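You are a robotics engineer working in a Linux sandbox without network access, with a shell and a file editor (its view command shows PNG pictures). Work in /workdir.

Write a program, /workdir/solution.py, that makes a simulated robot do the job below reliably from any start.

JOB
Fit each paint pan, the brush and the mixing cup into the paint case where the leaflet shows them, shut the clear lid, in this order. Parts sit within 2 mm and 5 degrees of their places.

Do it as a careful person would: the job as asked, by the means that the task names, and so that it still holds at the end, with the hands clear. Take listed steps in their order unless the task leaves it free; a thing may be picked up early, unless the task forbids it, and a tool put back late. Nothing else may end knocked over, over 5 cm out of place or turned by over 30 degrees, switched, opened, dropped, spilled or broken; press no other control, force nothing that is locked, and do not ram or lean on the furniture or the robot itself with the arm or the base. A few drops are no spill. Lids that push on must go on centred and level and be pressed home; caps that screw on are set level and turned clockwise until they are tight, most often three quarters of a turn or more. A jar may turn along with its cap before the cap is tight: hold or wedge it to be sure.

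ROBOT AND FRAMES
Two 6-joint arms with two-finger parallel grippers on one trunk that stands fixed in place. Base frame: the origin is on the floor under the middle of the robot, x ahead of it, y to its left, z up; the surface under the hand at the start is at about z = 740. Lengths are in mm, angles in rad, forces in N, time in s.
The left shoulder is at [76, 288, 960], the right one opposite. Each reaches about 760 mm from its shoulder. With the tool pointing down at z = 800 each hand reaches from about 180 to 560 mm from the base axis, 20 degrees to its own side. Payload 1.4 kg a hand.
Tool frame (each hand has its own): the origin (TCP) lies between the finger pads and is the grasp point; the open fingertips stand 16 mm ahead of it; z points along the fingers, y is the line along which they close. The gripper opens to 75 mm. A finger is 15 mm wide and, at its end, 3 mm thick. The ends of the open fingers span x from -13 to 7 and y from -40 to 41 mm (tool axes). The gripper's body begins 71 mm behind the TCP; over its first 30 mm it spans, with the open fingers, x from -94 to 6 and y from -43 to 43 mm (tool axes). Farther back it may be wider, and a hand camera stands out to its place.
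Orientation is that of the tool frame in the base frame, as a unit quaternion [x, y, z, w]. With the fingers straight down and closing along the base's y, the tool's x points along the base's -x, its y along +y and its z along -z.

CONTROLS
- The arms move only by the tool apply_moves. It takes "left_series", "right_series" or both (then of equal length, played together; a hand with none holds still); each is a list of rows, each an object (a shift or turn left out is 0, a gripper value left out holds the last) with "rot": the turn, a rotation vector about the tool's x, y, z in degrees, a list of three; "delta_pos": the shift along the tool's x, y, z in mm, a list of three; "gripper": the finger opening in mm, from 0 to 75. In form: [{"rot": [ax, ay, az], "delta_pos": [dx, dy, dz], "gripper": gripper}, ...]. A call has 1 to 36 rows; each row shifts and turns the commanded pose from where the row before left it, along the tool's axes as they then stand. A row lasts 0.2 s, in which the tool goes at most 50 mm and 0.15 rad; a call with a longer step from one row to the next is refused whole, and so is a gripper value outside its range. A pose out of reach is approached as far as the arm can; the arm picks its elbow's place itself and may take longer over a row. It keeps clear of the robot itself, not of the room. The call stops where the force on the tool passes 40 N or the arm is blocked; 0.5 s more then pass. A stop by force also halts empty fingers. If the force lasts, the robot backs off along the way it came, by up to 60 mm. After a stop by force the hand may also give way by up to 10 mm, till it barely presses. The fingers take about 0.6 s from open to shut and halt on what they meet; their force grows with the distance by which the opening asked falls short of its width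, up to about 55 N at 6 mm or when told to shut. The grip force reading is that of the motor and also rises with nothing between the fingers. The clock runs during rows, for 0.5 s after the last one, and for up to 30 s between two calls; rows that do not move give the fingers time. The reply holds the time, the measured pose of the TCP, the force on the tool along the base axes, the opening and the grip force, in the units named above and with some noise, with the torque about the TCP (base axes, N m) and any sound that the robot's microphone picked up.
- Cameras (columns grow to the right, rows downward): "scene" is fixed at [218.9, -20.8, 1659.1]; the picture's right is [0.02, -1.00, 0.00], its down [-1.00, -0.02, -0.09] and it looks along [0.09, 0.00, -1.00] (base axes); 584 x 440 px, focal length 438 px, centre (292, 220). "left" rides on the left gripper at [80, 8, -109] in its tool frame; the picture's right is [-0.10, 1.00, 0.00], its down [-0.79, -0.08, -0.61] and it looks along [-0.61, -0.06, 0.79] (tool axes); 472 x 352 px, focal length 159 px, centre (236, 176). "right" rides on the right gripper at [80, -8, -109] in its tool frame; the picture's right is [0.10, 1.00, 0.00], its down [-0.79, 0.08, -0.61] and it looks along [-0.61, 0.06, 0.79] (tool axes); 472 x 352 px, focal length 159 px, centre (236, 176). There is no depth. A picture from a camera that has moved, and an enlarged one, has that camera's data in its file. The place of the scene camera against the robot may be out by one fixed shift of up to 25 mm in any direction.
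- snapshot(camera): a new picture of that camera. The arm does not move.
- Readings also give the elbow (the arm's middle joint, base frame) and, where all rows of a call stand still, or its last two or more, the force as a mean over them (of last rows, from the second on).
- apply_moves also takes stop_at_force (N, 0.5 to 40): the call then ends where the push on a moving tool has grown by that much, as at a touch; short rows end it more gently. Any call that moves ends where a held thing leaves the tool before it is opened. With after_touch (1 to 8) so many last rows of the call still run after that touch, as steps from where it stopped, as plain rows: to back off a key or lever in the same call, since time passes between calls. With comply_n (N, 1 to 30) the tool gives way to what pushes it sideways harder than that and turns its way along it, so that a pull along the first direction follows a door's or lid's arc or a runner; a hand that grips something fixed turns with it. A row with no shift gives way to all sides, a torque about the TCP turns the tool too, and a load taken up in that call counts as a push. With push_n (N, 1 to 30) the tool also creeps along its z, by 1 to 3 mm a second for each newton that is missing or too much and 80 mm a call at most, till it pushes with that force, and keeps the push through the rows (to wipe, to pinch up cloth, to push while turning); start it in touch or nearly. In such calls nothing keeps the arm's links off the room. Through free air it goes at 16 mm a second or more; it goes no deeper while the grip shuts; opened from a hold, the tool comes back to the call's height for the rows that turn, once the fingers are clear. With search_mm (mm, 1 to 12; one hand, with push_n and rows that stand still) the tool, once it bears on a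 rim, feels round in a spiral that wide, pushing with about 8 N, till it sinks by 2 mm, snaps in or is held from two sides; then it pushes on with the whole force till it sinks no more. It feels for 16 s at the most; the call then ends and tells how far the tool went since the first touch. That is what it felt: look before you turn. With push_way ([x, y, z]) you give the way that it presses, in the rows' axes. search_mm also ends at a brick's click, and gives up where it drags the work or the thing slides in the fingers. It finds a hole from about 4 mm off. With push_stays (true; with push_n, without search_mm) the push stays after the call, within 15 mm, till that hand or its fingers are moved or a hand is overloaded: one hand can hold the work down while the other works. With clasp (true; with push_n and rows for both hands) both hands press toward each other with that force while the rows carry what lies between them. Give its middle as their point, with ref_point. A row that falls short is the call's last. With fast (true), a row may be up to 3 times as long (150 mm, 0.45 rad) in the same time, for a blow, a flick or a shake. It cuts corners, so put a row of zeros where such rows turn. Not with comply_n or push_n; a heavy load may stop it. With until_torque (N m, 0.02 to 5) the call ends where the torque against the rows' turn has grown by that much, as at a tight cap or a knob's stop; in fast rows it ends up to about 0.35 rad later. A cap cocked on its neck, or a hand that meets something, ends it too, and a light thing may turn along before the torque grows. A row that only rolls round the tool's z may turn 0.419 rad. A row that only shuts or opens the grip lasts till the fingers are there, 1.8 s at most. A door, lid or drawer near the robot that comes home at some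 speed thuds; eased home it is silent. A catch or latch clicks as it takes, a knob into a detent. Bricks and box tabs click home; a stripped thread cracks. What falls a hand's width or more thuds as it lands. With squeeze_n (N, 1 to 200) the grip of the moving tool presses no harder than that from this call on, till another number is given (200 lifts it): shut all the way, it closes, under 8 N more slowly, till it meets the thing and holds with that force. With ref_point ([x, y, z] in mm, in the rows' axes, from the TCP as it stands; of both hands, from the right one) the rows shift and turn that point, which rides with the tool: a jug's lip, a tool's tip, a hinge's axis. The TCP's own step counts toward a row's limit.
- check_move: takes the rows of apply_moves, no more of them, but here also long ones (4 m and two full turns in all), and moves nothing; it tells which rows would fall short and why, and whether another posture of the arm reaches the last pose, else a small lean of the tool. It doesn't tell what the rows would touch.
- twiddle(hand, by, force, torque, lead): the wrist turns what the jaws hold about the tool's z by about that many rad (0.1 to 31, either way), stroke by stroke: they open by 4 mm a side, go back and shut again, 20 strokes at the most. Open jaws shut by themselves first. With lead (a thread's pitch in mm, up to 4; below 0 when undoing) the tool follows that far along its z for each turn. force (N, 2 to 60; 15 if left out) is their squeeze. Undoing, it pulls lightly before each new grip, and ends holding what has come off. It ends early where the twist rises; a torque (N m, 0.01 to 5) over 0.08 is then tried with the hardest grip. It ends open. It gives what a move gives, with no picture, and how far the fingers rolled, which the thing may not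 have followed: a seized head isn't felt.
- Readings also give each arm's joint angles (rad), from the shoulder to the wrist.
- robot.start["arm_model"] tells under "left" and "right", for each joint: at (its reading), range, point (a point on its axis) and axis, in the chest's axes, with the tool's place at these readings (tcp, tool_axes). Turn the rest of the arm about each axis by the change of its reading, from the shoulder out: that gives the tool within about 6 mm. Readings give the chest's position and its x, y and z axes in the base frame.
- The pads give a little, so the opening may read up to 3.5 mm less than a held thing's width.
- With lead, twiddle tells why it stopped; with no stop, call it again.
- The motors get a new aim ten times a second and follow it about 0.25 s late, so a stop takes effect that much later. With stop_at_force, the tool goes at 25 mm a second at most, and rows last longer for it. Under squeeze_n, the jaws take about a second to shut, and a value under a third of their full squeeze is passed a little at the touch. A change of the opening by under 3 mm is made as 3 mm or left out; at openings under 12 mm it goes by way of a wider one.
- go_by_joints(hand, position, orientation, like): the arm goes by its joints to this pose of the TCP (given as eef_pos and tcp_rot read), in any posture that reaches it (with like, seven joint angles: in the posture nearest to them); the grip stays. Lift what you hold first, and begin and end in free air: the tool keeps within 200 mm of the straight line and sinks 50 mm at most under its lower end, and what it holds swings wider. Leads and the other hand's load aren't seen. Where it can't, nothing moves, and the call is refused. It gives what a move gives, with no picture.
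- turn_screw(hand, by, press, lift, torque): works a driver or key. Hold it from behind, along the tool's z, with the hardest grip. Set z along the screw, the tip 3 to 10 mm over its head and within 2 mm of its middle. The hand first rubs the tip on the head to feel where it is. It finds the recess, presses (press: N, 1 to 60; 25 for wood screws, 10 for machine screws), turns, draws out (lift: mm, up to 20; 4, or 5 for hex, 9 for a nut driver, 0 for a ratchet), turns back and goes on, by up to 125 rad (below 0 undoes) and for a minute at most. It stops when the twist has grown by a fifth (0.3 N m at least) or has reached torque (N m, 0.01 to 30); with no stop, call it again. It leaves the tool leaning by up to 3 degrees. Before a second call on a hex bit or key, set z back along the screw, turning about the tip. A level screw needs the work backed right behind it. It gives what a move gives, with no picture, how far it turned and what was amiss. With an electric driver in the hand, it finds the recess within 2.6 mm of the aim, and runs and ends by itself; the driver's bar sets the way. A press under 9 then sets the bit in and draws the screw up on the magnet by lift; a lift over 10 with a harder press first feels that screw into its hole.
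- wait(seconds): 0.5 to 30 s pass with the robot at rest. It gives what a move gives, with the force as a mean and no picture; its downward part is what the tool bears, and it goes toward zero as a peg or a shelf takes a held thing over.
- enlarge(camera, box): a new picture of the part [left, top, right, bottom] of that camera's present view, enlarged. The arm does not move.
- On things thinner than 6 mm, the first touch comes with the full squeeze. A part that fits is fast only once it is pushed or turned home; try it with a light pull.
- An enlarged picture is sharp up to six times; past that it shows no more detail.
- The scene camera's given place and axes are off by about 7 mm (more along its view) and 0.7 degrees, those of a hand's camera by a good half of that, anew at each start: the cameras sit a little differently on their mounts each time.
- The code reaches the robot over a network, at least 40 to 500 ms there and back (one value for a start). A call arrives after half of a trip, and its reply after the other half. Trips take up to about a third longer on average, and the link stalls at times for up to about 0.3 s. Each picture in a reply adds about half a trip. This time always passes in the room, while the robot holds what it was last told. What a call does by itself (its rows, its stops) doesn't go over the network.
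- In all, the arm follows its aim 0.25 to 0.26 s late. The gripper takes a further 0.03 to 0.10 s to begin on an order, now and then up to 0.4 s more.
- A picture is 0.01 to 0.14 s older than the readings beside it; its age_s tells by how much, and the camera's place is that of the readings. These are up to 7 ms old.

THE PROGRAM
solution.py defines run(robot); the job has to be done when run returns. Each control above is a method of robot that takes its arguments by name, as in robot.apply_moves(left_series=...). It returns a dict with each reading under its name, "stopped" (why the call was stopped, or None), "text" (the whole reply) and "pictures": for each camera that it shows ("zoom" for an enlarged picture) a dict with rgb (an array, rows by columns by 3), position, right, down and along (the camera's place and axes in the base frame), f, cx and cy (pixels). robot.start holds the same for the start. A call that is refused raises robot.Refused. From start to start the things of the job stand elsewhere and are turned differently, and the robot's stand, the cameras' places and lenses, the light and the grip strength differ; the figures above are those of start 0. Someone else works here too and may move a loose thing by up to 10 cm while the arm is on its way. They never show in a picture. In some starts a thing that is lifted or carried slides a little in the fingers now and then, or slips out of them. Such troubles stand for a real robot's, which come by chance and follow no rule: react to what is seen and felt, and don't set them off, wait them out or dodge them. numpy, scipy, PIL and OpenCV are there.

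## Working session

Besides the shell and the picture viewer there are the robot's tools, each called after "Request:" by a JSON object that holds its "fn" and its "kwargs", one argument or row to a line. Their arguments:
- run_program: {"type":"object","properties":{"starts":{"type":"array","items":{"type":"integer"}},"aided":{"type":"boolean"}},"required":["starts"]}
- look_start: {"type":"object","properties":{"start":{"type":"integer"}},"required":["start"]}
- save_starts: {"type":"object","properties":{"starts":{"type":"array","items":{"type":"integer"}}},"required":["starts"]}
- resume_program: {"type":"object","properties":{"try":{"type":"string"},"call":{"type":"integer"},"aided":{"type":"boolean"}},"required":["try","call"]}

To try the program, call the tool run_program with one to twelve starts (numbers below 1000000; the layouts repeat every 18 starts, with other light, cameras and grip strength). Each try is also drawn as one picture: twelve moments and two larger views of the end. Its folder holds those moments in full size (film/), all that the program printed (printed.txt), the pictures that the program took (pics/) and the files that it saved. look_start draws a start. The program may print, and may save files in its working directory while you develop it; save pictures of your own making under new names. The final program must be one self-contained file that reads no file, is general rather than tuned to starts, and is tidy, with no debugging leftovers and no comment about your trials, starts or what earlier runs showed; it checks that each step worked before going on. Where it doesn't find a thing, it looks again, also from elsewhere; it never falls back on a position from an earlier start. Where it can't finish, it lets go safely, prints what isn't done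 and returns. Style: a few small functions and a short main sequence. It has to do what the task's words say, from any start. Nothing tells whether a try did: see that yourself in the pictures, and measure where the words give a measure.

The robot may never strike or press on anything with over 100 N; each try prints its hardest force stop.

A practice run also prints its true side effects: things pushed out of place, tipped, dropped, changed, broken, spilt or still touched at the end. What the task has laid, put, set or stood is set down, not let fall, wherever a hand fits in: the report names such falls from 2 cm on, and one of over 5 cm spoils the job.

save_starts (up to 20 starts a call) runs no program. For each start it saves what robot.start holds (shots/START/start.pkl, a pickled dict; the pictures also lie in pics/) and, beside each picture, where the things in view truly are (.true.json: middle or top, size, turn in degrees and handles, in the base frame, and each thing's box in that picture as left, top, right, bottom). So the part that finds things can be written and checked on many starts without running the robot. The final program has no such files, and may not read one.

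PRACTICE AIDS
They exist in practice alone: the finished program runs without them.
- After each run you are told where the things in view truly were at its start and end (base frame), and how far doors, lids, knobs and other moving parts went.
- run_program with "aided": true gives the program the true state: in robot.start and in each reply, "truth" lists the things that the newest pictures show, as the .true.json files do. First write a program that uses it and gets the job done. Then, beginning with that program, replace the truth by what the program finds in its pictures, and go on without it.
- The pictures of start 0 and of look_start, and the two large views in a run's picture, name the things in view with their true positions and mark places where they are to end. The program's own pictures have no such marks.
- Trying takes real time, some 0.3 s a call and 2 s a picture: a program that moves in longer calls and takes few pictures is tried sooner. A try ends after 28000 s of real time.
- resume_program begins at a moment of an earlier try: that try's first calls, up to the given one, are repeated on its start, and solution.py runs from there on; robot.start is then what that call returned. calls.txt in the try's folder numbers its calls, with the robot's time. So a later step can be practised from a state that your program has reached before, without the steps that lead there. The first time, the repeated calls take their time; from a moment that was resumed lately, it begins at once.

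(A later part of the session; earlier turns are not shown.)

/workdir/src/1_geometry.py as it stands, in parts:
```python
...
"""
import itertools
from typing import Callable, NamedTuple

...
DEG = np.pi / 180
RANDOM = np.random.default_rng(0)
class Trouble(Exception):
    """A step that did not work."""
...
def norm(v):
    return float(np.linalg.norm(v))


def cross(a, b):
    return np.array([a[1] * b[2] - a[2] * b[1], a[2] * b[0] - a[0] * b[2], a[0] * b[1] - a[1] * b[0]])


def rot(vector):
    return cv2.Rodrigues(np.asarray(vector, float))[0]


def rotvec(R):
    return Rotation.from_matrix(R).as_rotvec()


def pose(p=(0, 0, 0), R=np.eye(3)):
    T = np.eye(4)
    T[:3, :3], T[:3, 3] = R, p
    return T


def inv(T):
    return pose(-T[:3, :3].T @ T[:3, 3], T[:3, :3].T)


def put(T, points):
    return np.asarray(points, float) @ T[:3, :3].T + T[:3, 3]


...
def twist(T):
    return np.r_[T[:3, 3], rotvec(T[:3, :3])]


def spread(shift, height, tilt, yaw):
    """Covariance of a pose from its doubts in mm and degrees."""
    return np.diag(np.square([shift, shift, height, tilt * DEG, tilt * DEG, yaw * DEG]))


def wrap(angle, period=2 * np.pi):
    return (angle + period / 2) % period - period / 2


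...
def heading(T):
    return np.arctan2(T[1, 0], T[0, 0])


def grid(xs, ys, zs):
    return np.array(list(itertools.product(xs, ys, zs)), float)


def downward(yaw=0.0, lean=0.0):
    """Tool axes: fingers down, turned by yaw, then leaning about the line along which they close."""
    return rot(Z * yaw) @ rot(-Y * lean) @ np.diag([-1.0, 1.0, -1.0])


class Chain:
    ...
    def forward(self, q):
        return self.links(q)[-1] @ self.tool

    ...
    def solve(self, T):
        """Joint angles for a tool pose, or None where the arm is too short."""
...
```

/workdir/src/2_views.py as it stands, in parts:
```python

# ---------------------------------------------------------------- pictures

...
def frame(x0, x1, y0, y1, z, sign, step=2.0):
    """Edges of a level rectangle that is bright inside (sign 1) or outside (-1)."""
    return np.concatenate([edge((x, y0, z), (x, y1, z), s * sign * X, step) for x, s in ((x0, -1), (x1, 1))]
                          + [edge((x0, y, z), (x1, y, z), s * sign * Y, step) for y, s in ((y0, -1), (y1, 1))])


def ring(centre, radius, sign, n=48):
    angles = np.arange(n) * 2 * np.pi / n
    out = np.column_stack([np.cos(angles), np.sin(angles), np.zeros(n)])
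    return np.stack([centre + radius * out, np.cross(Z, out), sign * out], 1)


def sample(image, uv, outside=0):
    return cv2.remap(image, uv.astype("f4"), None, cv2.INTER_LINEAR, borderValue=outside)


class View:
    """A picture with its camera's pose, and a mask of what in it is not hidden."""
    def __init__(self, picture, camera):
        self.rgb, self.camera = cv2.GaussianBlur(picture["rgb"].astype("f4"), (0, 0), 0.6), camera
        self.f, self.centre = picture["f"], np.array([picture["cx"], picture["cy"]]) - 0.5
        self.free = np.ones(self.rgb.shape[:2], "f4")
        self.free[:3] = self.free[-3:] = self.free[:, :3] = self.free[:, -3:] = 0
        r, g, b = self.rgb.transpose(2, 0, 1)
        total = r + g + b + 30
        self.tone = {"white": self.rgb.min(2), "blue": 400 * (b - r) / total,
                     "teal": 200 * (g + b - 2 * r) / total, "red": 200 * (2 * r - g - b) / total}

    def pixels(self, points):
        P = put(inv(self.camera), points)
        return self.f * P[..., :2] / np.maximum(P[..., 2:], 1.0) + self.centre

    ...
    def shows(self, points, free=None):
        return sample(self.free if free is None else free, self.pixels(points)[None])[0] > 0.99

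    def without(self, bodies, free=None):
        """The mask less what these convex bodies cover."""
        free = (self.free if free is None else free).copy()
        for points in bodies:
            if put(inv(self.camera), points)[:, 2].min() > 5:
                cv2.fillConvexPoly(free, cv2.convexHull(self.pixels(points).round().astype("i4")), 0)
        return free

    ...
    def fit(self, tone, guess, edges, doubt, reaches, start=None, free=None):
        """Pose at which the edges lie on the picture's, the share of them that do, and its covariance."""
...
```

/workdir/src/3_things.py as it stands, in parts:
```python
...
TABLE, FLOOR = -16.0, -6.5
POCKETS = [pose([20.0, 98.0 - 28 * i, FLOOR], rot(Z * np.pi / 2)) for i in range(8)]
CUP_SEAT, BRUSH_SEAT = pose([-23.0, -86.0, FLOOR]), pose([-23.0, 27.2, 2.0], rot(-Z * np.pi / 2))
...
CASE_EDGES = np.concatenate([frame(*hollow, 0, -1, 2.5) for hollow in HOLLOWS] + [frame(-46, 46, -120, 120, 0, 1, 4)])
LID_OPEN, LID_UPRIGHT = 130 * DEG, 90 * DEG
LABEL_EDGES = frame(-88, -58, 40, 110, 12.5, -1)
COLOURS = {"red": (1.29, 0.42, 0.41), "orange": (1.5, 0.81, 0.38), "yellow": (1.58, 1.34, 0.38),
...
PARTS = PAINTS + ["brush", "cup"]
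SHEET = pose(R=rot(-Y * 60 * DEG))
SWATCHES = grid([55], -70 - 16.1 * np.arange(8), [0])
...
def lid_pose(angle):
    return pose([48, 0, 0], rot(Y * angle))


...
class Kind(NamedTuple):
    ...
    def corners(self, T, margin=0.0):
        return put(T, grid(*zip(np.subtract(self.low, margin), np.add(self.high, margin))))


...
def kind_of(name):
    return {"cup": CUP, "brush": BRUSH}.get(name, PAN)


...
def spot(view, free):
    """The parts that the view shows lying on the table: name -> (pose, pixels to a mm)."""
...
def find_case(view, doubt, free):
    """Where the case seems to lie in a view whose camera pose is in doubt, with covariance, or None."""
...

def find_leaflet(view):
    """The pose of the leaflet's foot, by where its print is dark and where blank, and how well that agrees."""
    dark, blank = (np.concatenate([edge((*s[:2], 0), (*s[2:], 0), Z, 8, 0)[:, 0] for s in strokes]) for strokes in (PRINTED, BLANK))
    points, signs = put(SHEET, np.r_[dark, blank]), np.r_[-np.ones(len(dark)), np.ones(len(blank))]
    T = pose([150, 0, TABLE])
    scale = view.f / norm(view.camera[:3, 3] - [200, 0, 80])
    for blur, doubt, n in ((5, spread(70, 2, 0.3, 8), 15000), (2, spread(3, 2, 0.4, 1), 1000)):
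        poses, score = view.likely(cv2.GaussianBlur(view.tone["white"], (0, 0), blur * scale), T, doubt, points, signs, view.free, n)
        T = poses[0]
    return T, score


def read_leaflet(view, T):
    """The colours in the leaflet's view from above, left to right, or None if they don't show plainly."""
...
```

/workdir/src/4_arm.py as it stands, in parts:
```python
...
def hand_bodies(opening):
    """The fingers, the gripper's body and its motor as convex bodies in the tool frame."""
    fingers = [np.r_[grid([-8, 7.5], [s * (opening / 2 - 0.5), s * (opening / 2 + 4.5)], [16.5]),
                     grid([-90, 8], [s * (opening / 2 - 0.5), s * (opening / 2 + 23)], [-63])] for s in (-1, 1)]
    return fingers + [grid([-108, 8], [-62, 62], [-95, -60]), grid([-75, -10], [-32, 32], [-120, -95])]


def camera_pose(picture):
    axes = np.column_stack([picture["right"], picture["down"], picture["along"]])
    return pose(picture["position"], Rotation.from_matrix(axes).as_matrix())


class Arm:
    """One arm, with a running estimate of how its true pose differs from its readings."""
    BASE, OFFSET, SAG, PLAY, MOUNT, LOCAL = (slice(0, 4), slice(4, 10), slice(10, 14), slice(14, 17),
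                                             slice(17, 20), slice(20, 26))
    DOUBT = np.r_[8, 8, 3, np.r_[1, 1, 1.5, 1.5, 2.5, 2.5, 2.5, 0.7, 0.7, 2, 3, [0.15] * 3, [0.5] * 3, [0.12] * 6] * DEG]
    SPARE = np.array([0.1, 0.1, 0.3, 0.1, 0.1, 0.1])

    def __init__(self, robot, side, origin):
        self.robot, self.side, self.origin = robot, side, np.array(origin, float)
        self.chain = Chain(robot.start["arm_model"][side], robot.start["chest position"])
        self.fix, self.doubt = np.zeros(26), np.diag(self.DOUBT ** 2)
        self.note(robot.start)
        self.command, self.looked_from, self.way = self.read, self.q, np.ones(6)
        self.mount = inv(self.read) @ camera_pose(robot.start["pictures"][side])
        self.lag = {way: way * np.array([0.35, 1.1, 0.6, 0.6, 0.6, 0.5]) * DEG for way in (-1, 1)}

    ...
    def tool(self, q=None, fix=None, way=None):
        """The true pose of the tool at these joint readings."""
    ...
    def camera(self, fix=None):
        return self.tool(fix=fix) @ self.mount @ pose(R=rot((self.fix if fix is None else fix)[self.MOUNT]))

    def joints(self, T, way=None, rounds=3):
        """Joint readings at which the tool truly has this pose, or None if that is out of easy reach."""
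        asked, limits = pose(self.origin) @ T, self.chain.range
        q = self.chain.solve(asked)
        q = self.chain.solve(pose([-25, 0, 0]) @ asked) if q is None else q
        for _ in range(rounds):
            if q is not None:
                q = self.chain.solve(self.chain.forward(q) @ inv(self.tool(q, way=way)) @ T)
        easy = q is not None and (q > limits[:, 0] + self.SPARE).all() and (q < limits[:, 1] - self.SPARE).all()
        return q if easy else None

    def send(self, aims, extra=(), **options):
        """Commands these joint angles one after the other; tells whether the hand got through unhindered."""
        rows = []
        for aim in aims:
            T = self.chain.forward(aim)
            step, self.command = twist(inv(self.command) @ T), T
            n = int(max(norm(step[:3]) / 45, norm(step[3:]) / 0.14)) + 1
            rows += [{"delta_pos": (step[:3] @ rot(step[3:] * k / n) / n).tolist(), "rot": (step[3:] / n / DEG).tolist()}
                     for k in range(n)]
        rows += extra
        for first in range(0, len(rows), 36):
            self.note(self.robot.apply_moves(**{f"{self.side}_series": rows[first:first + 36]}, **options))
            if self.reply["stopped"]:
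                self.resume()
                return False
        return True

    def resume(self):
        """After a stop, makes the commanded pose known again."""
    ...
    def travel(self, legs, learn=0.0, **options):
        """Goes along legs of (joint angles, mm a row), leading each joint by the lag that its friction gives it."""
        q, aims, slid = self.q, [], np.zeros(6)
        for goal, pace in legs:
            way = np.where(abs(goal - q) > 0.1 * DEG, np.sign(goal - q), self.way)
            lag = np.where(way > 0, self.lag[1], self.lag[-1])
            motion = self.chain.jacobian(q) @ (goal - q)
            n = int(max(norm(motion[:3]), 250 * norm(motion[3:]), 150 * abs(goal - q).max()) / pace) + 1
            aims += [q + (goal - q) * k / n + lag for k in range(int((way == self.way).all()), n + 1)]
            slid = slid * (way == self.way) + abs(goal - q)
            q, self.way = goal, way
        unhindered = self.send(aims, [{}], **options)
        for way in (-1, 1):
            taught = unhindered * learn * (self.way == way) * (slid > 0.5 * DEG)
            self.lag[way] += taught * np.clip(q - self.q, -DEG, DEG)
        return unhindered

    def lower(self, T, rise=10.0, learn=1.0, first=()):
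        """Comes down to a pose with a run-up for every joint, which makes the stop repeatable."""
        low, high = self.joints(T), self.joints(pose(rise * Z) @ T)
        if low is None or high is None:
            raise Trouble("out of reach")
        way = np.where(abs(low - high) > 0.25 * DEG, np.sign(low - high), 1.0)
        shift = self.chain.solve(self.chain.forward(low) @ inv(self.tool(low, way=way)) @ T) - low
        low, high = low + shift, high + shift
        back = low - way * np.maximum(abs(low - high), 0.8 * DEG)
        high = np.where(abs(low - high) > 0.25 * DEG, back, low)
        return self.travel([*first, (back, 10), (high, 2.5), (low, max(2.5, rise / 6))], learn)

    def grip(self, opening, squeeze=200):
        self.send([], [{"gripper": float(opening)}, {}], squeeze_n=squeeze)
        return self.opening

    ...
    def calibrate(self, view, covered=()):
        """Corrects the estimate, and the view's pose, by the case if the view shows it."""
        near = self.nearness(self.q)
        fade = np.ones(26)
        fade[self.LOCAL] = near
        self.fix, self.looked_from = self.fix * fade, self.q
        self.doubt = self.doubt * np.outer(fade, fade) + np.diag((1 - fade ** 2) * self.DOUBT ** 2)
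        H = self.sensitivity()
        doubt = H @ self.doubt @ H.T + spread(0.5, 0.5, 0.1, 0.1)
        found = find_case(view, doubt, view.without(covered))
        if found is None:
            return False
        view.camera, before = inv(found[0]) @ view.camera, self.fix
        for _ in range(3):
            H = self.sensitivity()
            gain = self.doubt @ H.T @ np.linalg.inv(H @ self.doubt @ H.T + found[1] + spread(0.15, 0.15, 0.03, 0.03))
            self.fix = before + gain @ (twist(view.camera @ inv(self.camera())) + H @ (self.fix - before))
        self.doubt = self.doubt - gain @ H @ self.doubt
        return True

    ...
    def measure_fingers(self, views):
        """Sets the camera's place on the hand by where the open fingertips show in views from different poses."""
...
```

```bash
cd /workdir; python - <<'EOF'
s=open("src/1_geometry.py").read()
s=s.replace("import itertools\n","import functools\nimport itertools\n")
s=s.replace('''def downward(''','''def tilt_of(T):
    return np.arccos(np.clip(T[2, 2], -1, 1))


def downward(''')
open("src/1_geometry.py","w").write(s)

s=open("src/3_things.py").read()
s=s.replace('''def find_leaflet(view):''','''def find_lid(view):
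    """The lid's angle by its purple label, or None."""
    inside = grid([-85, -73, -61], np.linspace(44, 106, 8), [12.5])
    outside = np.r_[grid([-93, -53], np.linspace(44, 106, 8), [12.5]), grid([-80, -66], [35, 115], [12.5])]
    angles, scores = np.arange(0, 132) * DEG, []
    for angle in angles:
        a, b = (sample(view.tone["purple"], view.pixels(put(lid_pose(angle), points))[None])[0] for points in (inside, outside))
        scores.append(np.percentile(a, 35) - np.percentile(b, 75) + 0.2 * (a.mean() - b.mean()))
    T, share, _ = view.fit("purple", lid_pose(angles[np.argmax(scores)]), lambda eye: LABEL_EDGES,
                           np.diag(np.square([0.3, 1, 0.1, 1e-4, 4 * DEG, 1e-4])), (8, 5, 3, 2))
    return rotvec(T[:3, :3])[1] if max(scores) > 12 and share > 0.45 else None


def find_leaflet(view):''')
s=s.replace("LABEL_EDGES = frame(-88, -58, 40, 110, 12.5, -1)","LABEL_EDGES = frame(-88, -58, 40, 110, 12.5, 1)")
open("src/3_things.py","w").write(s)

s=open("src/2_views.py").read()
s=s.replace('''self.tone = {"white": self.rgb.min(2), "blue": 400 * (b - r) / total,''','''self.tone = {"white": self.rgb.min(2), "blue": 400 * (b - r) / total, "purple": 500 * (np.minimum(r, b) - g) / total,''')
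open("src/2_views.py","w").write(s)

s=open("src/4_arm.py").read()
s=s.replace('''def camera_pose(picture):''','''@functools.cache
def hand_points(opening):
    """Points on the fingers, the body, the wrist and the camera in the tool frame, and the extra room each needs."""
    rows, half = [], max(43, opening / 2 + 24)
    for z in (16, 12, 6, 0, -7, -14, -24, -34, -44, -54):
        back, thick = np.interp(z, [-54, -44, -34, 16], [-97, -72, -57, -7]), np.interp(z, [-63, -24, -4, 16], [22, 12, 6.5, 3.5])
        rows.append(grid(np.linspace(back, 6.5, 3 - int(back / 14)), np.outer([-1, 1], [opening / 2, opening / 2 + thick]).ravel(), [z]))
    rows += [grid(np.linspace(-105, 7, 8), np.linspace(-half, half, 6), [-62, -95]),
             grid([70, 88, 105], [-24, 0, 24], [-140, -105]), grid([10, 30, 50], [-12, 12], [-120])]
    rows += [ring(np.array([-44, 0, z]), 32 if z > -200 else 50, 1, 10)[:, 0] for z in range(-115, -290, -25)]
    points = np.concatenate(rows)
    return points, np.clip(-0.06 * points[:, 2], 0, 5)


def camera_pose(picture):''')
s=s.replace("    SPARE = np.array([0.1, 0.1, 0.3, 0.1, 0.1, 0.1])\n","    SPARE = np.array([[0.1, -0.1], [0.1, -0.1], [0.55, -0.1], [0.1, -0.1], [0.1, -0.1], [0.1, -0.1]])\n")
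s=s.replace('''        asked, limits = pose(self.origin) @ T, self.chain.range
''','''        asked = pose(self.origin) @ T
''')
s=s.replace('''        easy = q is not None and (q > limits[:, 0] + self.SPARE).all() and (q < limits[:, 1] - self.SPARE).all()
        return q if easy else None
''','''        return q if self.easy(q) else None

    def easy(self, q, spare=1.0):
        low, high = (self.chain.range + spare * self.SPARE).T
        return q is not None and (low < q).all() and (q < high).all()

    def bearing(self, point):
        return np.arctan2(*(point + self.origin - self.chain.point[0])[1::-1])

    def line(self, a, b):
        """Joint angles on the way from a to b, along which the tool's height changes evenly if it can."""
        shares = np.linspace(0, 1, int(abs(b - a).max() / 0.035) + 2)[1:]
        heights = np.interp(shares, [0, 1], [self.chain.forward(q)[2, 3] for q in (a, b)])
        plain, level = [a + (b - a) * s for s in shares], []
        for q, height in zip(plain, heights):
            T = self.chain.forward(q)
            level.append(self.chain.solve(pose(Z * (height - T[2, 3])) @ T))
            if not self.easy(level[-1], 0.6):
                return plain
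        return level
''')
s=s.replace("def joints(self, T, way=None, rounds=3):","def joints(self, T, way=None):").replace("for _ in range(rounds):","for _ in range(3):")
s=s.replace('''        self.robot, self.side, self.origin = robot, side, np.array(origin, float)
''','''        self.robot, self.side, self.origin = robot, side, np.array(origin, float)
        self.sign, self.parked, self.visited = 1 if side == "left" else -1, False, []
''')
s=s.replace('''            if self.reply["stopped"]:
                self.resume()
                return False
        return True
''','''            self.heard += self.reply["text"]
            if self.reply["stopped"]:
                why = self.reply["stopped"]
                self.resume()
                raise Trouble(f"the {self.side} arm was stopped: {why}")
''').replace('''Commands these joint angles one after the other; tells whether the hand got through unhindered.''','''Commands these joint angles one after the other.''')
s=s.replace('''        rows = []
        for aim in aims:''','''        rows, self.heard = [], ""
        for aim in aims:''')
s=s.replace('''        unhindered = self.send(aims, [{}], **options)
''','''        self.send(aims, [{}], **options)
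''').replace("taught = unhindered * learn *","taught = learn *").replace('''        return unhindered
''','')
a=s.index("    def lower("); b=s.index("    def grip(")
s=s[:a]+'''    def aim(self, T, way=None):
        q = self.joints(T, way)
        if q is None:
            raise Trouble("a pose is out of reach")
        return q

    def follow(self, poses, pace):
        self.travel([(self.aim(T), pace) for T in poses])

    def lower(self, T, rise=12.0):
        """Comes down to a pose with a run-up for every joint, which makes the stop repeatable."""
        run = self.aim(T) - self.aim(pose(rise * Z) @ T)
        moves = abs(run) > 0.25 * DEG
        way = np.where(moves, np.sign(run), 1.0)
        low = self.aim(T, way)
        back = low - way * np.maximum(abs(run), 0.8 * DEG)
        self.travel([(back, 10), (np.where(moves, back, low), 2.5), (low, 2.5)], learn=0.4)

'''+s[b:]
s=s.replace('''        self.send([], [{"gripper": float(opening)}, {}], squeeze_n=squeeze)
''','''        self.send([], [{"gripper": float(opening)}, {}], squeeze_n=squeeze)
''')
open("src/4_arm.py","w").write(s)
EOF
cat > src/5_bench.py <<'EOF'


# ---------------------------------------------------------------- the bench, and ways through it

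HOVER = 36.0
WALLS = [((-46, -120, TABLE), (46, 120, FLOOR)), ((-4, -120, TABLE), (50, 120, 0)), ((-46, -120, TABLE), (-43, 120, 0)),
         ((-46, 110, TABLE), (0, 120, 0)), ((-46, -120, TABLE), (0, -54, 0)), ((-33, 35, TABLE), (-13, 41, 3))]
WOODWORK = [((x - 20, y - 19, TABLE), (x + 20, y + 19, -10)) for x in (-41.5, 41.5) for y in (-114, 114)] + [
    ((-139, -64, TABLE), (-111, 24, -11)), ((-135, -62, TABLE), (-115, -54, 4)), ((-135, 14, TABLE), (-115, 22, 4))]
TOP = ((-232, -560), (400, 560))


class Room:
    """Boxes to keep clear of, each given by a frame and two corners in it."""

    def __init__(self, boxes):
        self.frames = np.array([inv(T @ pose(np.add(low, high) / 2)) for T, low, high in boxes])
        self.halves = np.array([[np.subtract(high, low) / 2] for _, low, high in boxes])

    def gap(self, points, extra=0.0):
        inside = points @ self.frames[:, :3, :3].transpose(0, 2, 1) + self.frames[:, None, :3, 3]
        return ((abs(inside) - self.halves).max(2) - extra).min()

    def hand_gap(self, T, opening, load=None):
        points, extra = hand_points(2 * round(opening / 2))
        gap = self.gap(put(T, points), extra)
        return gap if load is None else min(gap, self.gap(put(T, load)))


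class Bench:
    """The two arms, and what is known of the things before them."""

    def __init__(self, robot):
        self.robot, self.origin = robot, find_origin(robot)
        self.arms = [Arm(robot, side, self.origin) for side in ("left", "right")]
        self.parts, self.sharpness, self.seats = {}, {}, {}
        self.lid, self.leaflet, self.held = LID_OPEN, None, None

    def room(self, without=(), lid=None):
        own, base = np.eye(4), pose(-self.origin)
        boxes = [(own, (-900, -900, -99), (900, 900, TABLE)), (base, (-300, -430, 812), (163, 430, 908))]
        boxes += [(own, *corners) for corners in WALLS + WOODWORK]
        boxes += [(T, kind_of(name).low, kind_of(name).high) for name, T in self.parts.items() if name not in without]
        if "lid" not in without:
            hinged = lid_pose(self.lid if lid is None else lid)
            boxes += [(hinged, (-96, -122, -1), (0, 122, 14)), (hinged, (-104, -22, 2), (-90, 22, 14))]
        if self.leaflet is None:
            return Room(boxes + [(pose([80, 0, TABLE]) @ SHEET, (0, -400, -200), (305, 400, 0))])
        return Room(boxes + [(self.leaflet @ SHEET, (-10, -216, -150), (310, 216, 4))])

    def covers(self):
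        """What hides the table or could be taken for a part, as convex bodies."""
        return [put(self.leaflet @ SHEET, grid([0, 305], [-212, 212], [0])),
                put(lid_pose(self.lid), LABEL_EDGES[:, 0])] + [grid(*zip(*corners)) for corners in WOODWORK]

    def calibrate(self, arm, view):
        near = [kind_of(name).corners(T, 1.0) for name, T in self.parts.items() if norm(T[:2, 3]) < 220]
        held = [kind_of(self.held[0]).corners(arm.tool() @ self.held[1], 4.0)] if self.held else []
        return arm.calibrate(view, near + held)

    def notice(self, view):
        """Notes the loose parts that the view shows, unless a sharper one has shown them there."""
        for name, (T, sharpness) in spot(view, view.without(self.covers())).items():
            known = self.parts.get(name)
            on_table = (TOP[0] < T[:2, 3]).all() and (T[:2, 3] < TOP[1]).all()
            if on_table and (known is None or sharpness > self.sharpness[name] or norm(T[:3, 3] - known[:3, 3]) > 25):
                self.parts[name], self.sharpness[name] = T, sharpness

    def go(self, arm, goal):
        """Takes the arm to these joint angles, round what is in the way, once the other is out of its way."""
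        for other in self.arms:
            if other is not arm:
                self.park(other)
        self.drive(arm, goal)

    def park(self, arm):
        if not arm.parked:
            self.drive(arm, arm.aim(pose(np.array([300, 400 * arm.sign, 980]) - self.origin, downward())))
            arm.parked = True

    def drive(self, arm, goal):
        load = None
        if self.held:
            kind = kind_of(self.held[0])
            load = put(self.held[1], grid(*(np.linspace(a, b, int((b - a) / 13) + 2) for a, b in zip(kind.low, kind.high))))
        arm.parked = False
        for stretch in route(arm, goal, self.room(self.held[:1] if self.held else ()), load):
            arm.travel([(q, 22) for q in stretch], learn=0.3)
        if abs(arm.q - goal).max() > 5 * DEG:
            arm.resume()
            raise Trouble("the arm did not arrive")

    def look(self, arm, points, distance, normal=Z):
        """Goes to where the hand's camera sees the points, and takes a picture."""
        arm.grip(75)
        self.go(arm, vantage(arm, self.room(), np.array(points, float), distance, normal))
        arm.visited.append(arm.q)
        return arm.picture()


def find_origin(robot):
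    """Where the case stands in the base frame, by the first pictures."""
    guess, found = np.array([470.0, 0.0, 740 - TABLE]), []
    for picture in robot.start["pictures"].values():
        view = View(picture, pose(-guess) @ camera_pose(picture))
        case = find_case(view, spread(80, 12, 2.5, 5), view.free)
        found += [case[0][:3, 3] * [1, 1, 0]] if case else []
    if not found:
        raise Trouble("the paint case is not in sight")
    return guess + np.median(found, 0)


def route(arm, goal, room, load):
    """Stretches of joint angles that lead to the goal in free air; a load is kept low if that can be done."""
    gap = lambda q: room.hand_gap(arm.tool(q), arm.opening, load)
    least = min(7.0, gap(arm.q) - 1.5, gap(goal) - 1.5)

    def clear(a, b):
        line = arm.line(a, b)
        return line if all(gap(q) > least for q in line[::4] + line) else None

    direct = clear(arm.q, goal)
    if direct:
        return [direct]
    ends, trees = np.array([arm.tool(q)[:3, 3] for q in (arm.q, goal)]), ([], [])
    length = lambda q: np.linalg.norm(arm.tool(q)[:3, 3] - ends, axis=1).sum() + 40 * (norm(q - arm.q) + norm(q - goal))
    for rise in (40, 120, 200) if load is None else (0, 0, 10, 60, 150):
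        vias = []
        for _ in range(120):
            T = arm.tool(arm.q + RANDOM.uniform() * (goal - arm.q))
            shift = [*RANDOM.normal(0, RANDOM.choice([20, 60, 120]), 2), ends[:, 2].max() - T[2, 3] + RANDOM.uniform(0, rise)]
            q = arm.joints(pose(T[:3, 3] + shift, rot(RANDOM.normal(0, [0.12, 0.12, 0.4])) @ T[:3, :3]))
            vias += [q] if q is not None and gap(q) > 12 else []
        for q in sorted(vias, key=length)[:40]:
            first, last = clear(arm.q, q), clear(q, goal)
            if first and last:
                return [first, last]
            for own, line in enumerate((first, last)):
                if line:
                    trees[own].append((q, line))
                    for other, rest in sorted(trees[1 - own], key=lambda node: norm(node[0] - q))[:2]:
                        middle = clear(other, q) if own else clear(q, other)
                        if middle:
                            return [rest, middle, line] if own else [line, middle, rest]
    raise Trouble("no free way")


def vantage(arm, room, points, distance, normal):
    """Joint angles from which the camera sees most of the points, face on, and not from where it has looked before."""
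    view, centre, options = View(arm.robot.start["pictures"][arm.side], arm.mount), points.mean(0), []
    free = view.without(hand_bodies(75))
    for _ in range(1200):
        R = downward(arm.bearing(centre) + RANDOM.uniform(-1.8, 1.8), RANDOM.uniform(-0.3, 1.0))
        R = rot(cross(-Z, rot(Z * arm.bearing(centre)) @ X) * -RANDOM.uniform(-0.7, 0.1)) @ R
        ray = R @ arm.mount[:3, :3] @ [RANDOM.uniform(-0.8, 0.8), RANDOM.uniform(-0.7, 0), 1]
        T = pose(centre - distance * RANDOM.uniform(0.9, 1.15) * ray / norm(ray) - R @ arm.mount[:3, 3], R)
        q = arm.chain.solve(pose(arm.origin) @ T)
        if arm.easy(q, 1.5):
            stale = max([np.exp(-(norm(q - old) / 0.7) ** 2) for old in arm.visited], default=0)
            seen = view.shows(put(inv(T), points), free).mean()
            options.append((seen - 0.7 * normal @ ray / norm(ray) - 0.4 * stale - 0.06 * norm(q - arm.q), T))
    for _, T in sorted(options, key=lambda option: -option[0]):
        if room.hand_gap(T, 75) > 25 and arm.joints(T) is not None:
            return arm.joints(T)
    raise Trouble("no place to look from")
EOF
cat > src/6_survey.py <<'EOF'


# ---------------------------------------------------------------- looking round

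def survey(bench):
    """Calibrates both arms by the case, reads the leaflet and notes where the parts lie."""
    views, order = [], None
    for arm in bench.arms:
        fingers = [arm.picture(put(arm.tool(), 5 * Z), 60)]
        for distance in (260, 230, 200, 170):
            view = bench.look(arm, CASE_EDGES[::12, 0], distance)
            if fingers:
                fingers.append(arm.picture(put(arm.tool(), 5 * Z), 60))
                fingers = [] if arm.measure_fingers(fingers) else fingers
                view.camera = arm.camera()
            views += [view] if not fingers and bench.calibrate(arm, view) else []
    for arm in bench.arms[::-1] * 3:
        order = order or study_leaflet(bench, arm)
    if order is None:
        raise Trouble("the leaflet could not be read")
    bench.seats = {**dict(zip(order, POCKETS)), "brush": BRUSH_SEAT, "cup": CUP_SEAT}
    for view in views:
        bench.notice(view)
    search(bench, PARTS)


def study_leaflet(bench, arm):
    foot = pose([150, 0, TABLE]) if bench.leaflet is None else bench.leaflet
    sheet = put(foot @ SHEET, grid(np.linspace(20, 240, 5), np.linspace(-200, 200, 7), [0]))
    view = bench.look(arm, sheet, 350, (foot @ SHEET)[:3, 2])
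    bench.calibrate(arm, view)
    foot, score = find_leaflet(view)
    if score < 0.65:
        return None
    bench.leaflet = foot
    return read_leaflet(arm.picture(put(foot @ SHEET, SWATCHES.mean(0)), 110), foot)


def search(bench, names, near=(0, 0)):
    """Looks over the table, outward from a place, until the named parts are found."""
    regions = grid([-130, 20, 160], [-400, -240, -80, 80, 240, 400], [TABLE])
    for centre in sorted(regions, key=lambda p: norm(p[:2] - near)):
        if all(name in bench.parts for name in names):
            return
        arm = min(bench.arms, key=lambda a: norm((centre + a.origin - a.chain.point[0])[:2]) + 120 * a.parked)
        try:
            view = bench.look(arm, centre + grid([-80, 0, 80], [-90, 0, 90], [0]), 240)
        except Trouble:
            continue
        bench.calibrate(arm, view)
        bench.notice(view)
        bench.notice(arm.picture(centre, 150))
EOF
cat > dev/hook.py <<'EOF'


# ---- dev hooks
import pickle, time, traceback
np.set_printoptions(precision=2, suppress=True, linewidth=220, legacy="1.25")
LOG = []
STATE = {}
_picture = Arm.picture
def _pic(self, at=None, half=80.0):
    v = _picture(self, at, half)
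    tag = "/".join(f.name for f in traceback.extract_stack()[-4:-1])
    b = STATE.get("bench")
    LOG.append(dict(view=v, tag=tag, side=self.side, q=self.q.copy(), tool=self.tool(), guess=v.camera.copy(), opening=self.opening, t=self.reply["t"], truth=self.reply.get("truth"), mount=self.mount.copy(), fix=self.fix.copy(),
        parts=dict(b.parts), held=b.held, leaflet=b.leaflet, lid=b.lid, origin=b.origin))
    return v
Arm.picture = _pic
_binit = Bench.__init__
def _bi(self, robot):
    _binit(self, robot); STATE["bench"] = self
Bench.__init__ = _bi
_vinit = View.__init__
def _vi(self, picture, camera):
    _vinit(self, picture, camera); self.raw = picture
View.__init__ = _vi
def dump():
    out = []
    for l in LOG:
        l = dict(l); v = l.pop("view")
        l.update(png=cv2.imencode(".png", np.ascontiguousarray(v.raw["rgb"][:, :, ::-1]))[1], f=v.f, cx=v.raw["cx"], cy=v.raw["cy"], camera=v.camera)
        out.append(l)
    pickle.dump(out, open("log.pkl", "wb"))
def truths(reply):
    tr = {t["name"].replace(" paint pan", "").replace("paint ", "").replace("mixing ", ""): t for t in reply.get("truth") or []}
    STATE.setdefault("truth", {}).update(tr); tr = STATE["truth"]
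    if "case" not in tr: return {}
    o = np.array([*tr["case"]["centre"][:2], 756])
    return {n: (np.array([*t["centre"][:2], t["foot_top_z"][0]]) - o, t["yaw"], t["tilt"]) for n, t in tr.items() if "yaw" in t}
def say(*a):
    b = STATE.get("bench")
    print(f"[{max(x.reply['t'] for x in b.arms):.0f}s #{len(LOG)}]" if b else "", *a)
_cal = Arm.calibrate
def _c(self, view, covered=()):
    g = view.camera; ok = _cal(self, view, covered)
    if STATE.get("verbose", 1) > 1 or not ok or norm((view.camera - g)[:3, 3]) > 4: say("  cal", self.side, ok, twist(view.camera @ inv(g)) * [1, 1, 1, 57, 57, 57])
    return ok
Arm.calibrate = _c
_mf = Arm.measure_fingers
def _m(self, views):
    m = self.mount[:3, 3].copy(); ok = _mf(self, views); say("  fingers", self.side, ok, self.mount[:3, 3] - m); return ok
Arm.measure_fingers = _m
_fl = find_leaflet
def find_leaflet(view):
    T, s = _fl(view); say("  leaflet", T[:3, 3], round(heading(T) / DEG), round(s, 2)); return T, s
_route = route
def route(*a):
    t = time.time(); r = _route(*a)
    if len(r) > 1: say("  route", len(r), [a[0].tool(s[-1])[:3, 3].round() for s in r], f"{time.time() - t:.1f}s")
    return r
EOF
cat > dev/e7.py <<'EOF'
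def run(robot):
    try:
        bench = Bench(robot); say("origin", bench.origin)
        STATE["verbose"] = 2; truths(robot.start)
        survey(bench)
        tr = truths(bench.arms[0].reply); tr = truths(bench.arms[1].reply)
        say(list(bench.seats), tr.get("leaflet"))
        for n in PARTS:
            if n in bench.parts and n in tr: print(n, (bench.parts[n][:2, 3] - tr[n][0][:2]).round(1), round(wrap(heading(bench.parts[n]) - tr[n][1] * DEG, 2 * np.pi / kind_of(n).turns) / DEG), round(bench.sharpness[n], 1))
            else: print(n, "?", n in bench.parts)
    finally:
        dump()
EOF
cat src/[1-6]_*.py dev/hook.py dev/e7.py > solution.py; python -c "import solution"
```

```text
(no output)
```

Request:
{"fn": "run_program", "kwargs": {
  "starts": [0,17],
  "aided": true
}}

```text
start 0: the program ran to its end; ended at 262 s after 93 calls; force stops 0; side effects: none; picture: runs/013_start0/film.png
truly, at the start (base frame, mm): red paint pan middle [510.0, -63.0, 747.0], turned -46.0 degrees; orange paint pan middle [537.0, 52.0, 747.0], turned -134.0 degrees; yellow paint pan middle [312.0, -233.0, 747.0], turned 64.0 degrees; green paint pan middle [301.0, 242.0, 747.0], turned 61.0 degrees; blue paint pan middle [512.0, 174.0, 747.0], turned -106.0 degrees; purple paint pan middle [322.0, -61.0, 747.0], turned 155.0 degrees; brown paint pan middle [231.0, -43.0, 747.0], turned 94.0 degrees; black paint pan middle [260.0, 80.0, 747.0], turned 101.0 degrees; paint brush middle [274.0, -171.0, 746.0], turned 177.0 degrees; mixing cup middle [522.0, -199.0, 748.0], turned 110.0 degrees; clear lid middle [501.0, 0.0, 787.0], turned to 130.0 degrees (shut 0.0, open 130.0); paint case middle [415.0, 0.0, 749.0], turned -90.0 degrees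; leaflet middle [684.0, 0.0, 873.0], turned -90.0 degrees
truly, at the end (base frame, mm): red paint pan middle [510.0, -63.0, 747.0], turned -46.0 degrees; orange paint pan middle [537.0, 52.0, 747.0], turned -134.0 degrees; yellow paint pan middle [312.0, -233.0, 747.0], turned 64.0 degrees; green paint pan middle [301.0, 242.0, 747.0], turned 61.0 degrees; blue paint pan middle [512.0, 174.0, 747.0], turned -106.0 degrees; purple paint pan middle [322.0, -61.0, 747.0], turned 155.0 degrees; brown paint pan middle [231.0, -43.0, 747.0], turned 94.0 degrees; black paint pan middle [260.0, 80.0, 747.0], turned 101.0 degrees; paint brush middle [274.0, -171.0, 746.0], turned 177.0 degrees; mixing cup middle [522.0, -199.0, 748.0], turned 110.0 degrees; clear lid middle [501.0, 0.0, 787.0], turned to 130.0 degrees (shut 0.0, open 130.0); paint case middle [415.0, 0.0, 749.0], turned -90.0 degrees; leaflet middle [684.0, 0.0, 873.0], turned -90.0 degrees
truly, parts that move: clear lid turns from 0 (shut) to 130 (open) degrees: 130 at the start, 130 to 130 on the way, 130 at the end
[0s #0] origin [402.73   8.3  756.  ]
[11s #3]   fingers left True [ 2.44  3.   -3.92]
[11s #3]   cal left True [-6.89 -0.44 -0.16 -0.81 -3.32  0.25]
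[18s #4]   cal left True [-0.54  0.58  2.6  -0.11 -0.72 -0.25]
[25s #5]   cal left True [ 1.17  2.34  0.18  0.06 -0.45  0.33]
[41s #6]   cal left True [-0.46  2.01 -0.69  0.68  0.    0.04]
[63s #9]   fingers right True [-0.68 -1.86  0.27]
[63s #9]   cal right True [-9.4   5.45 -1.66 -1.43 -1.01 -2.2 ]
[70s #10]   cal right True [-0.87  0.24  0.16 -0.2  -0.46  0.12]
[91s #11]   cal right True [ 1.36  0.34 -0.31  0.32 -0.19  0.06]
[98s #12]   cal right True [-0.4  -0.97 -2.2   0.08 -0.04 -0.26]
[113s #13]   cal right False [ 0.  0. -0.  0.  0.  0.]
[113s #13]   leaflet [209.06 -11.62 -18.19] 4 0.83
[140s #15]   cal left False [-0. -0. -0.  0.  0.  0.]
[140s #15]   leaflet [163.51  -1.64 -14.87] 4 0.86
[162s #17]   cal right True [-1.36  3.44  2.06  0.38 -0.05  0.27]
[162s #17]   leaflet [180.14   2.4  -17.08] 0 0.85
[173s #19]   cal right True [ 0.76  1.96  0.56  0.1  -0.12 -0.06]
[180s #21]   cal right True [-0.57 -0.97 -2.31 -0.18  0.13 -0.01]
[189s #23]   cal right True [-1.33  1.38  0.05 -0.16 -0.13  0.31]
[205s #25]   cal left True [ 1.08 -0.08  1.42 -0.1  -0.23  0.12]
[213s #27]   cal left True [-0.4   0.59  0.11  0.23  0.17 -0.02]
[220s #29]   cal left True [-0.14 -0.98  0.1  -0.05 -0.03 -0.09]
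[234s #31]   cal right True [ 6.11 -0.15  1.22 -0.03 -0.7  -0.23]
[249s #33]   cal left False [ 0. -0.  0.  0.  0.  0.]
[261s #35]   cal right True [ 0.23 -0.32  0.08  0.03 -0.02 -0.09]
[261s #36] ['red', 'orange', 'yellow', 'green', 'blue', 'purple', 'brown', 'black', 'brush', 'cup'] (array([269.,   0., -16.]), -90.0, 0)
red [-0.2  0.3] 0 1.3
orange [1.  0.9] 0 1.1
yellow [-0.3 -0.7] 0 1.4
green [-2.3  3.1] 0 0.6
blue [-5.   3.6] 0 1.2
purple [-0.3 -0.3] 0 1.4
brown [ 0.  -0.3] 0 0.5
black [-0.4  0.3] 0 1.4
brush [ 0.2 -0.1] 1 1.4
cup [ 0.8 -2.8] 10 0.5

start 17: the program crashed; ended at 228 s after 71 calls; force stops 0; side effects: none; picture: runs/013_start17/film.png
truly, at the start (base frame, mm): red paint pan middle [633.0, -203.0, 747.0], turned 163.0 degrees; orange paint pan middle [415.0, 197.0, 747.0], turned -80.0 degrees; yellow paint pan middle [486.0, -123.0, 747.0], turned 175.0 degrees; green paint pan middle [602.0, 303.0, 747.0], turned 25.0 degrees; blue paint pan middle [429.0, 371.0, 747.0], turned 100.0 degrees; purple paint pan middle [389.0, 3.0, 747.0], turned -86.0 degrees; brown paint pan middle [518.0, 291.0, 747.0], turned 49.0 degrees; black paint pan middle [481.0, 165.0, 747.0], turned 45.0 degrees; paint brush middle [428.0, 283.0, 746.0], turned -35.0 degrees; mixing cup middle [718.0, -247.0, 748.0], turned 65.0 degrees; clear lid middle [651.0, 100.0, 787.0], turned to 130.0 degrees (shut 0.0, open 130.0); paint case middle [565.0, 100.0, 749.0], turned -90.0 degrees
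truly, at the end (base frame, mm): red paint pan middle [633.0, -203.0, 747.0], turned 163.0 degrees; orange paint pan middle [415.0, 197.0, 747.0], turned -80.0 degrees; yellow paint pan middle [486.0, -123.0, 747.0], turned 175.0 degrees; green paint pan middle [602.0, 303.0, 747.0], turned 25.0 degrees; blue paint pan middle [429.0, 371.0, 747.0], turned 100.0 degrees; purple paint pan middle [389.0, 3.0, 747.0], turned -86.0 degrees; brown paint pan middle [518.0, 291.0, 747.0], turned 49.0 degrees; black paint pan middle [481.0, 165.0, 747.0], turned 45.0 degrees; paint brush middle [428.0, 283.0, 746.0], turned -35.0 degrees; mixing cup middle [718.0, -247.0, 748.0], turned 65.0 degrees; clear lid middle [651.0, 100.0, 787.0], turned to 130.0 degrees (shut 0.0, open 130.0); leaflet middle [774.0, 185.0, 873.0], turned -94.0 degrees; paint case middle [565.0, 100.0, 749.0], turned -90.0 degrees
truly, parts that move: clear lid turns from 0 (shut) to 130 (open) degrees: 130 at the start, 130 to 130 on the way, 130 at the end
[0s #0] origin [571.14  92.64 756.  ]
[15s #3]   fingers left True [-2.52  1.17 -0.3 ]
[15s #3]   cal left True [ 8.24 -2.07  0.61  2.31  0.58 -2.61]
[24s #4]   cal left True [-0.53  1.24 -3.16  0.13  0.42 -0.18]
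[45s #5]   cal left True [-2.87 -2.85  0.56  0.2   0.52 -0.09]
[55s #6]   cal left True [ 0.42 -0.    0.59  0.02 -0.05  0.1 ]
[75s #9]   fingers right True [ 1.61 -4.06  3.62]
[75s #9]   cal right True [ -0.79 -24.67 -13.4   -1.9    3.54  -0.34]
[85s #10]   cal right True [-1.02 -0.03 -3.77 -0.14  0.23  0.38]
[100s #11]   cal right True [ 1.2  -1.31 -1.49  0.45  0.15  0.43]
[105s #12]   cal right True [-1.29  2.36 -1.61 -0.07  0.14  0.35]
[120s #13]   cal right False [0. 0. 0. 0. 0. 0.]
[120s #13]   leaflet [131.36  86.92 -14.26] -2 0.88
[144s #15]   cal left False [ 0. -0. -0.  0.  0.  0.]
[144s #15]   leaflet [137.45  93.   -18.26] -1 0.87
[166s #17]   cal right False [ 0. -0. -0.  0.  0.  0.]
[166s #17]   leaflet [131.47  85.1  -17.97] 0 0.87
[186s #19]   cal left True [ 0.33  0.09  1.45 -0.07 -0.19  0.13]
[186s #19]   leaflet [112.54  96.11 -12.92] -5 0.89
[206s #21]   cal right False [-0. -0. -0.  0.  0.  0.]
[206s #21]   leaflet [133.86  83.54 -11.84] -1 0.88
[226s #23]   cal left False [ 0. -0. -0.  0.  0.  0.]
[226s #23]   leaflet [126.    98.22 -16.75] -5 0.88
Traceback (most recent call last):
  File "solution.py", line 976, in run
    survey(bench)
    ~~~~~~^^^^^^^
  File "solution.py", line 881, in survey
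    raise Trouble("the leaflet could not be read")
<run_path>.Trouble: the leaflet could not be read
```

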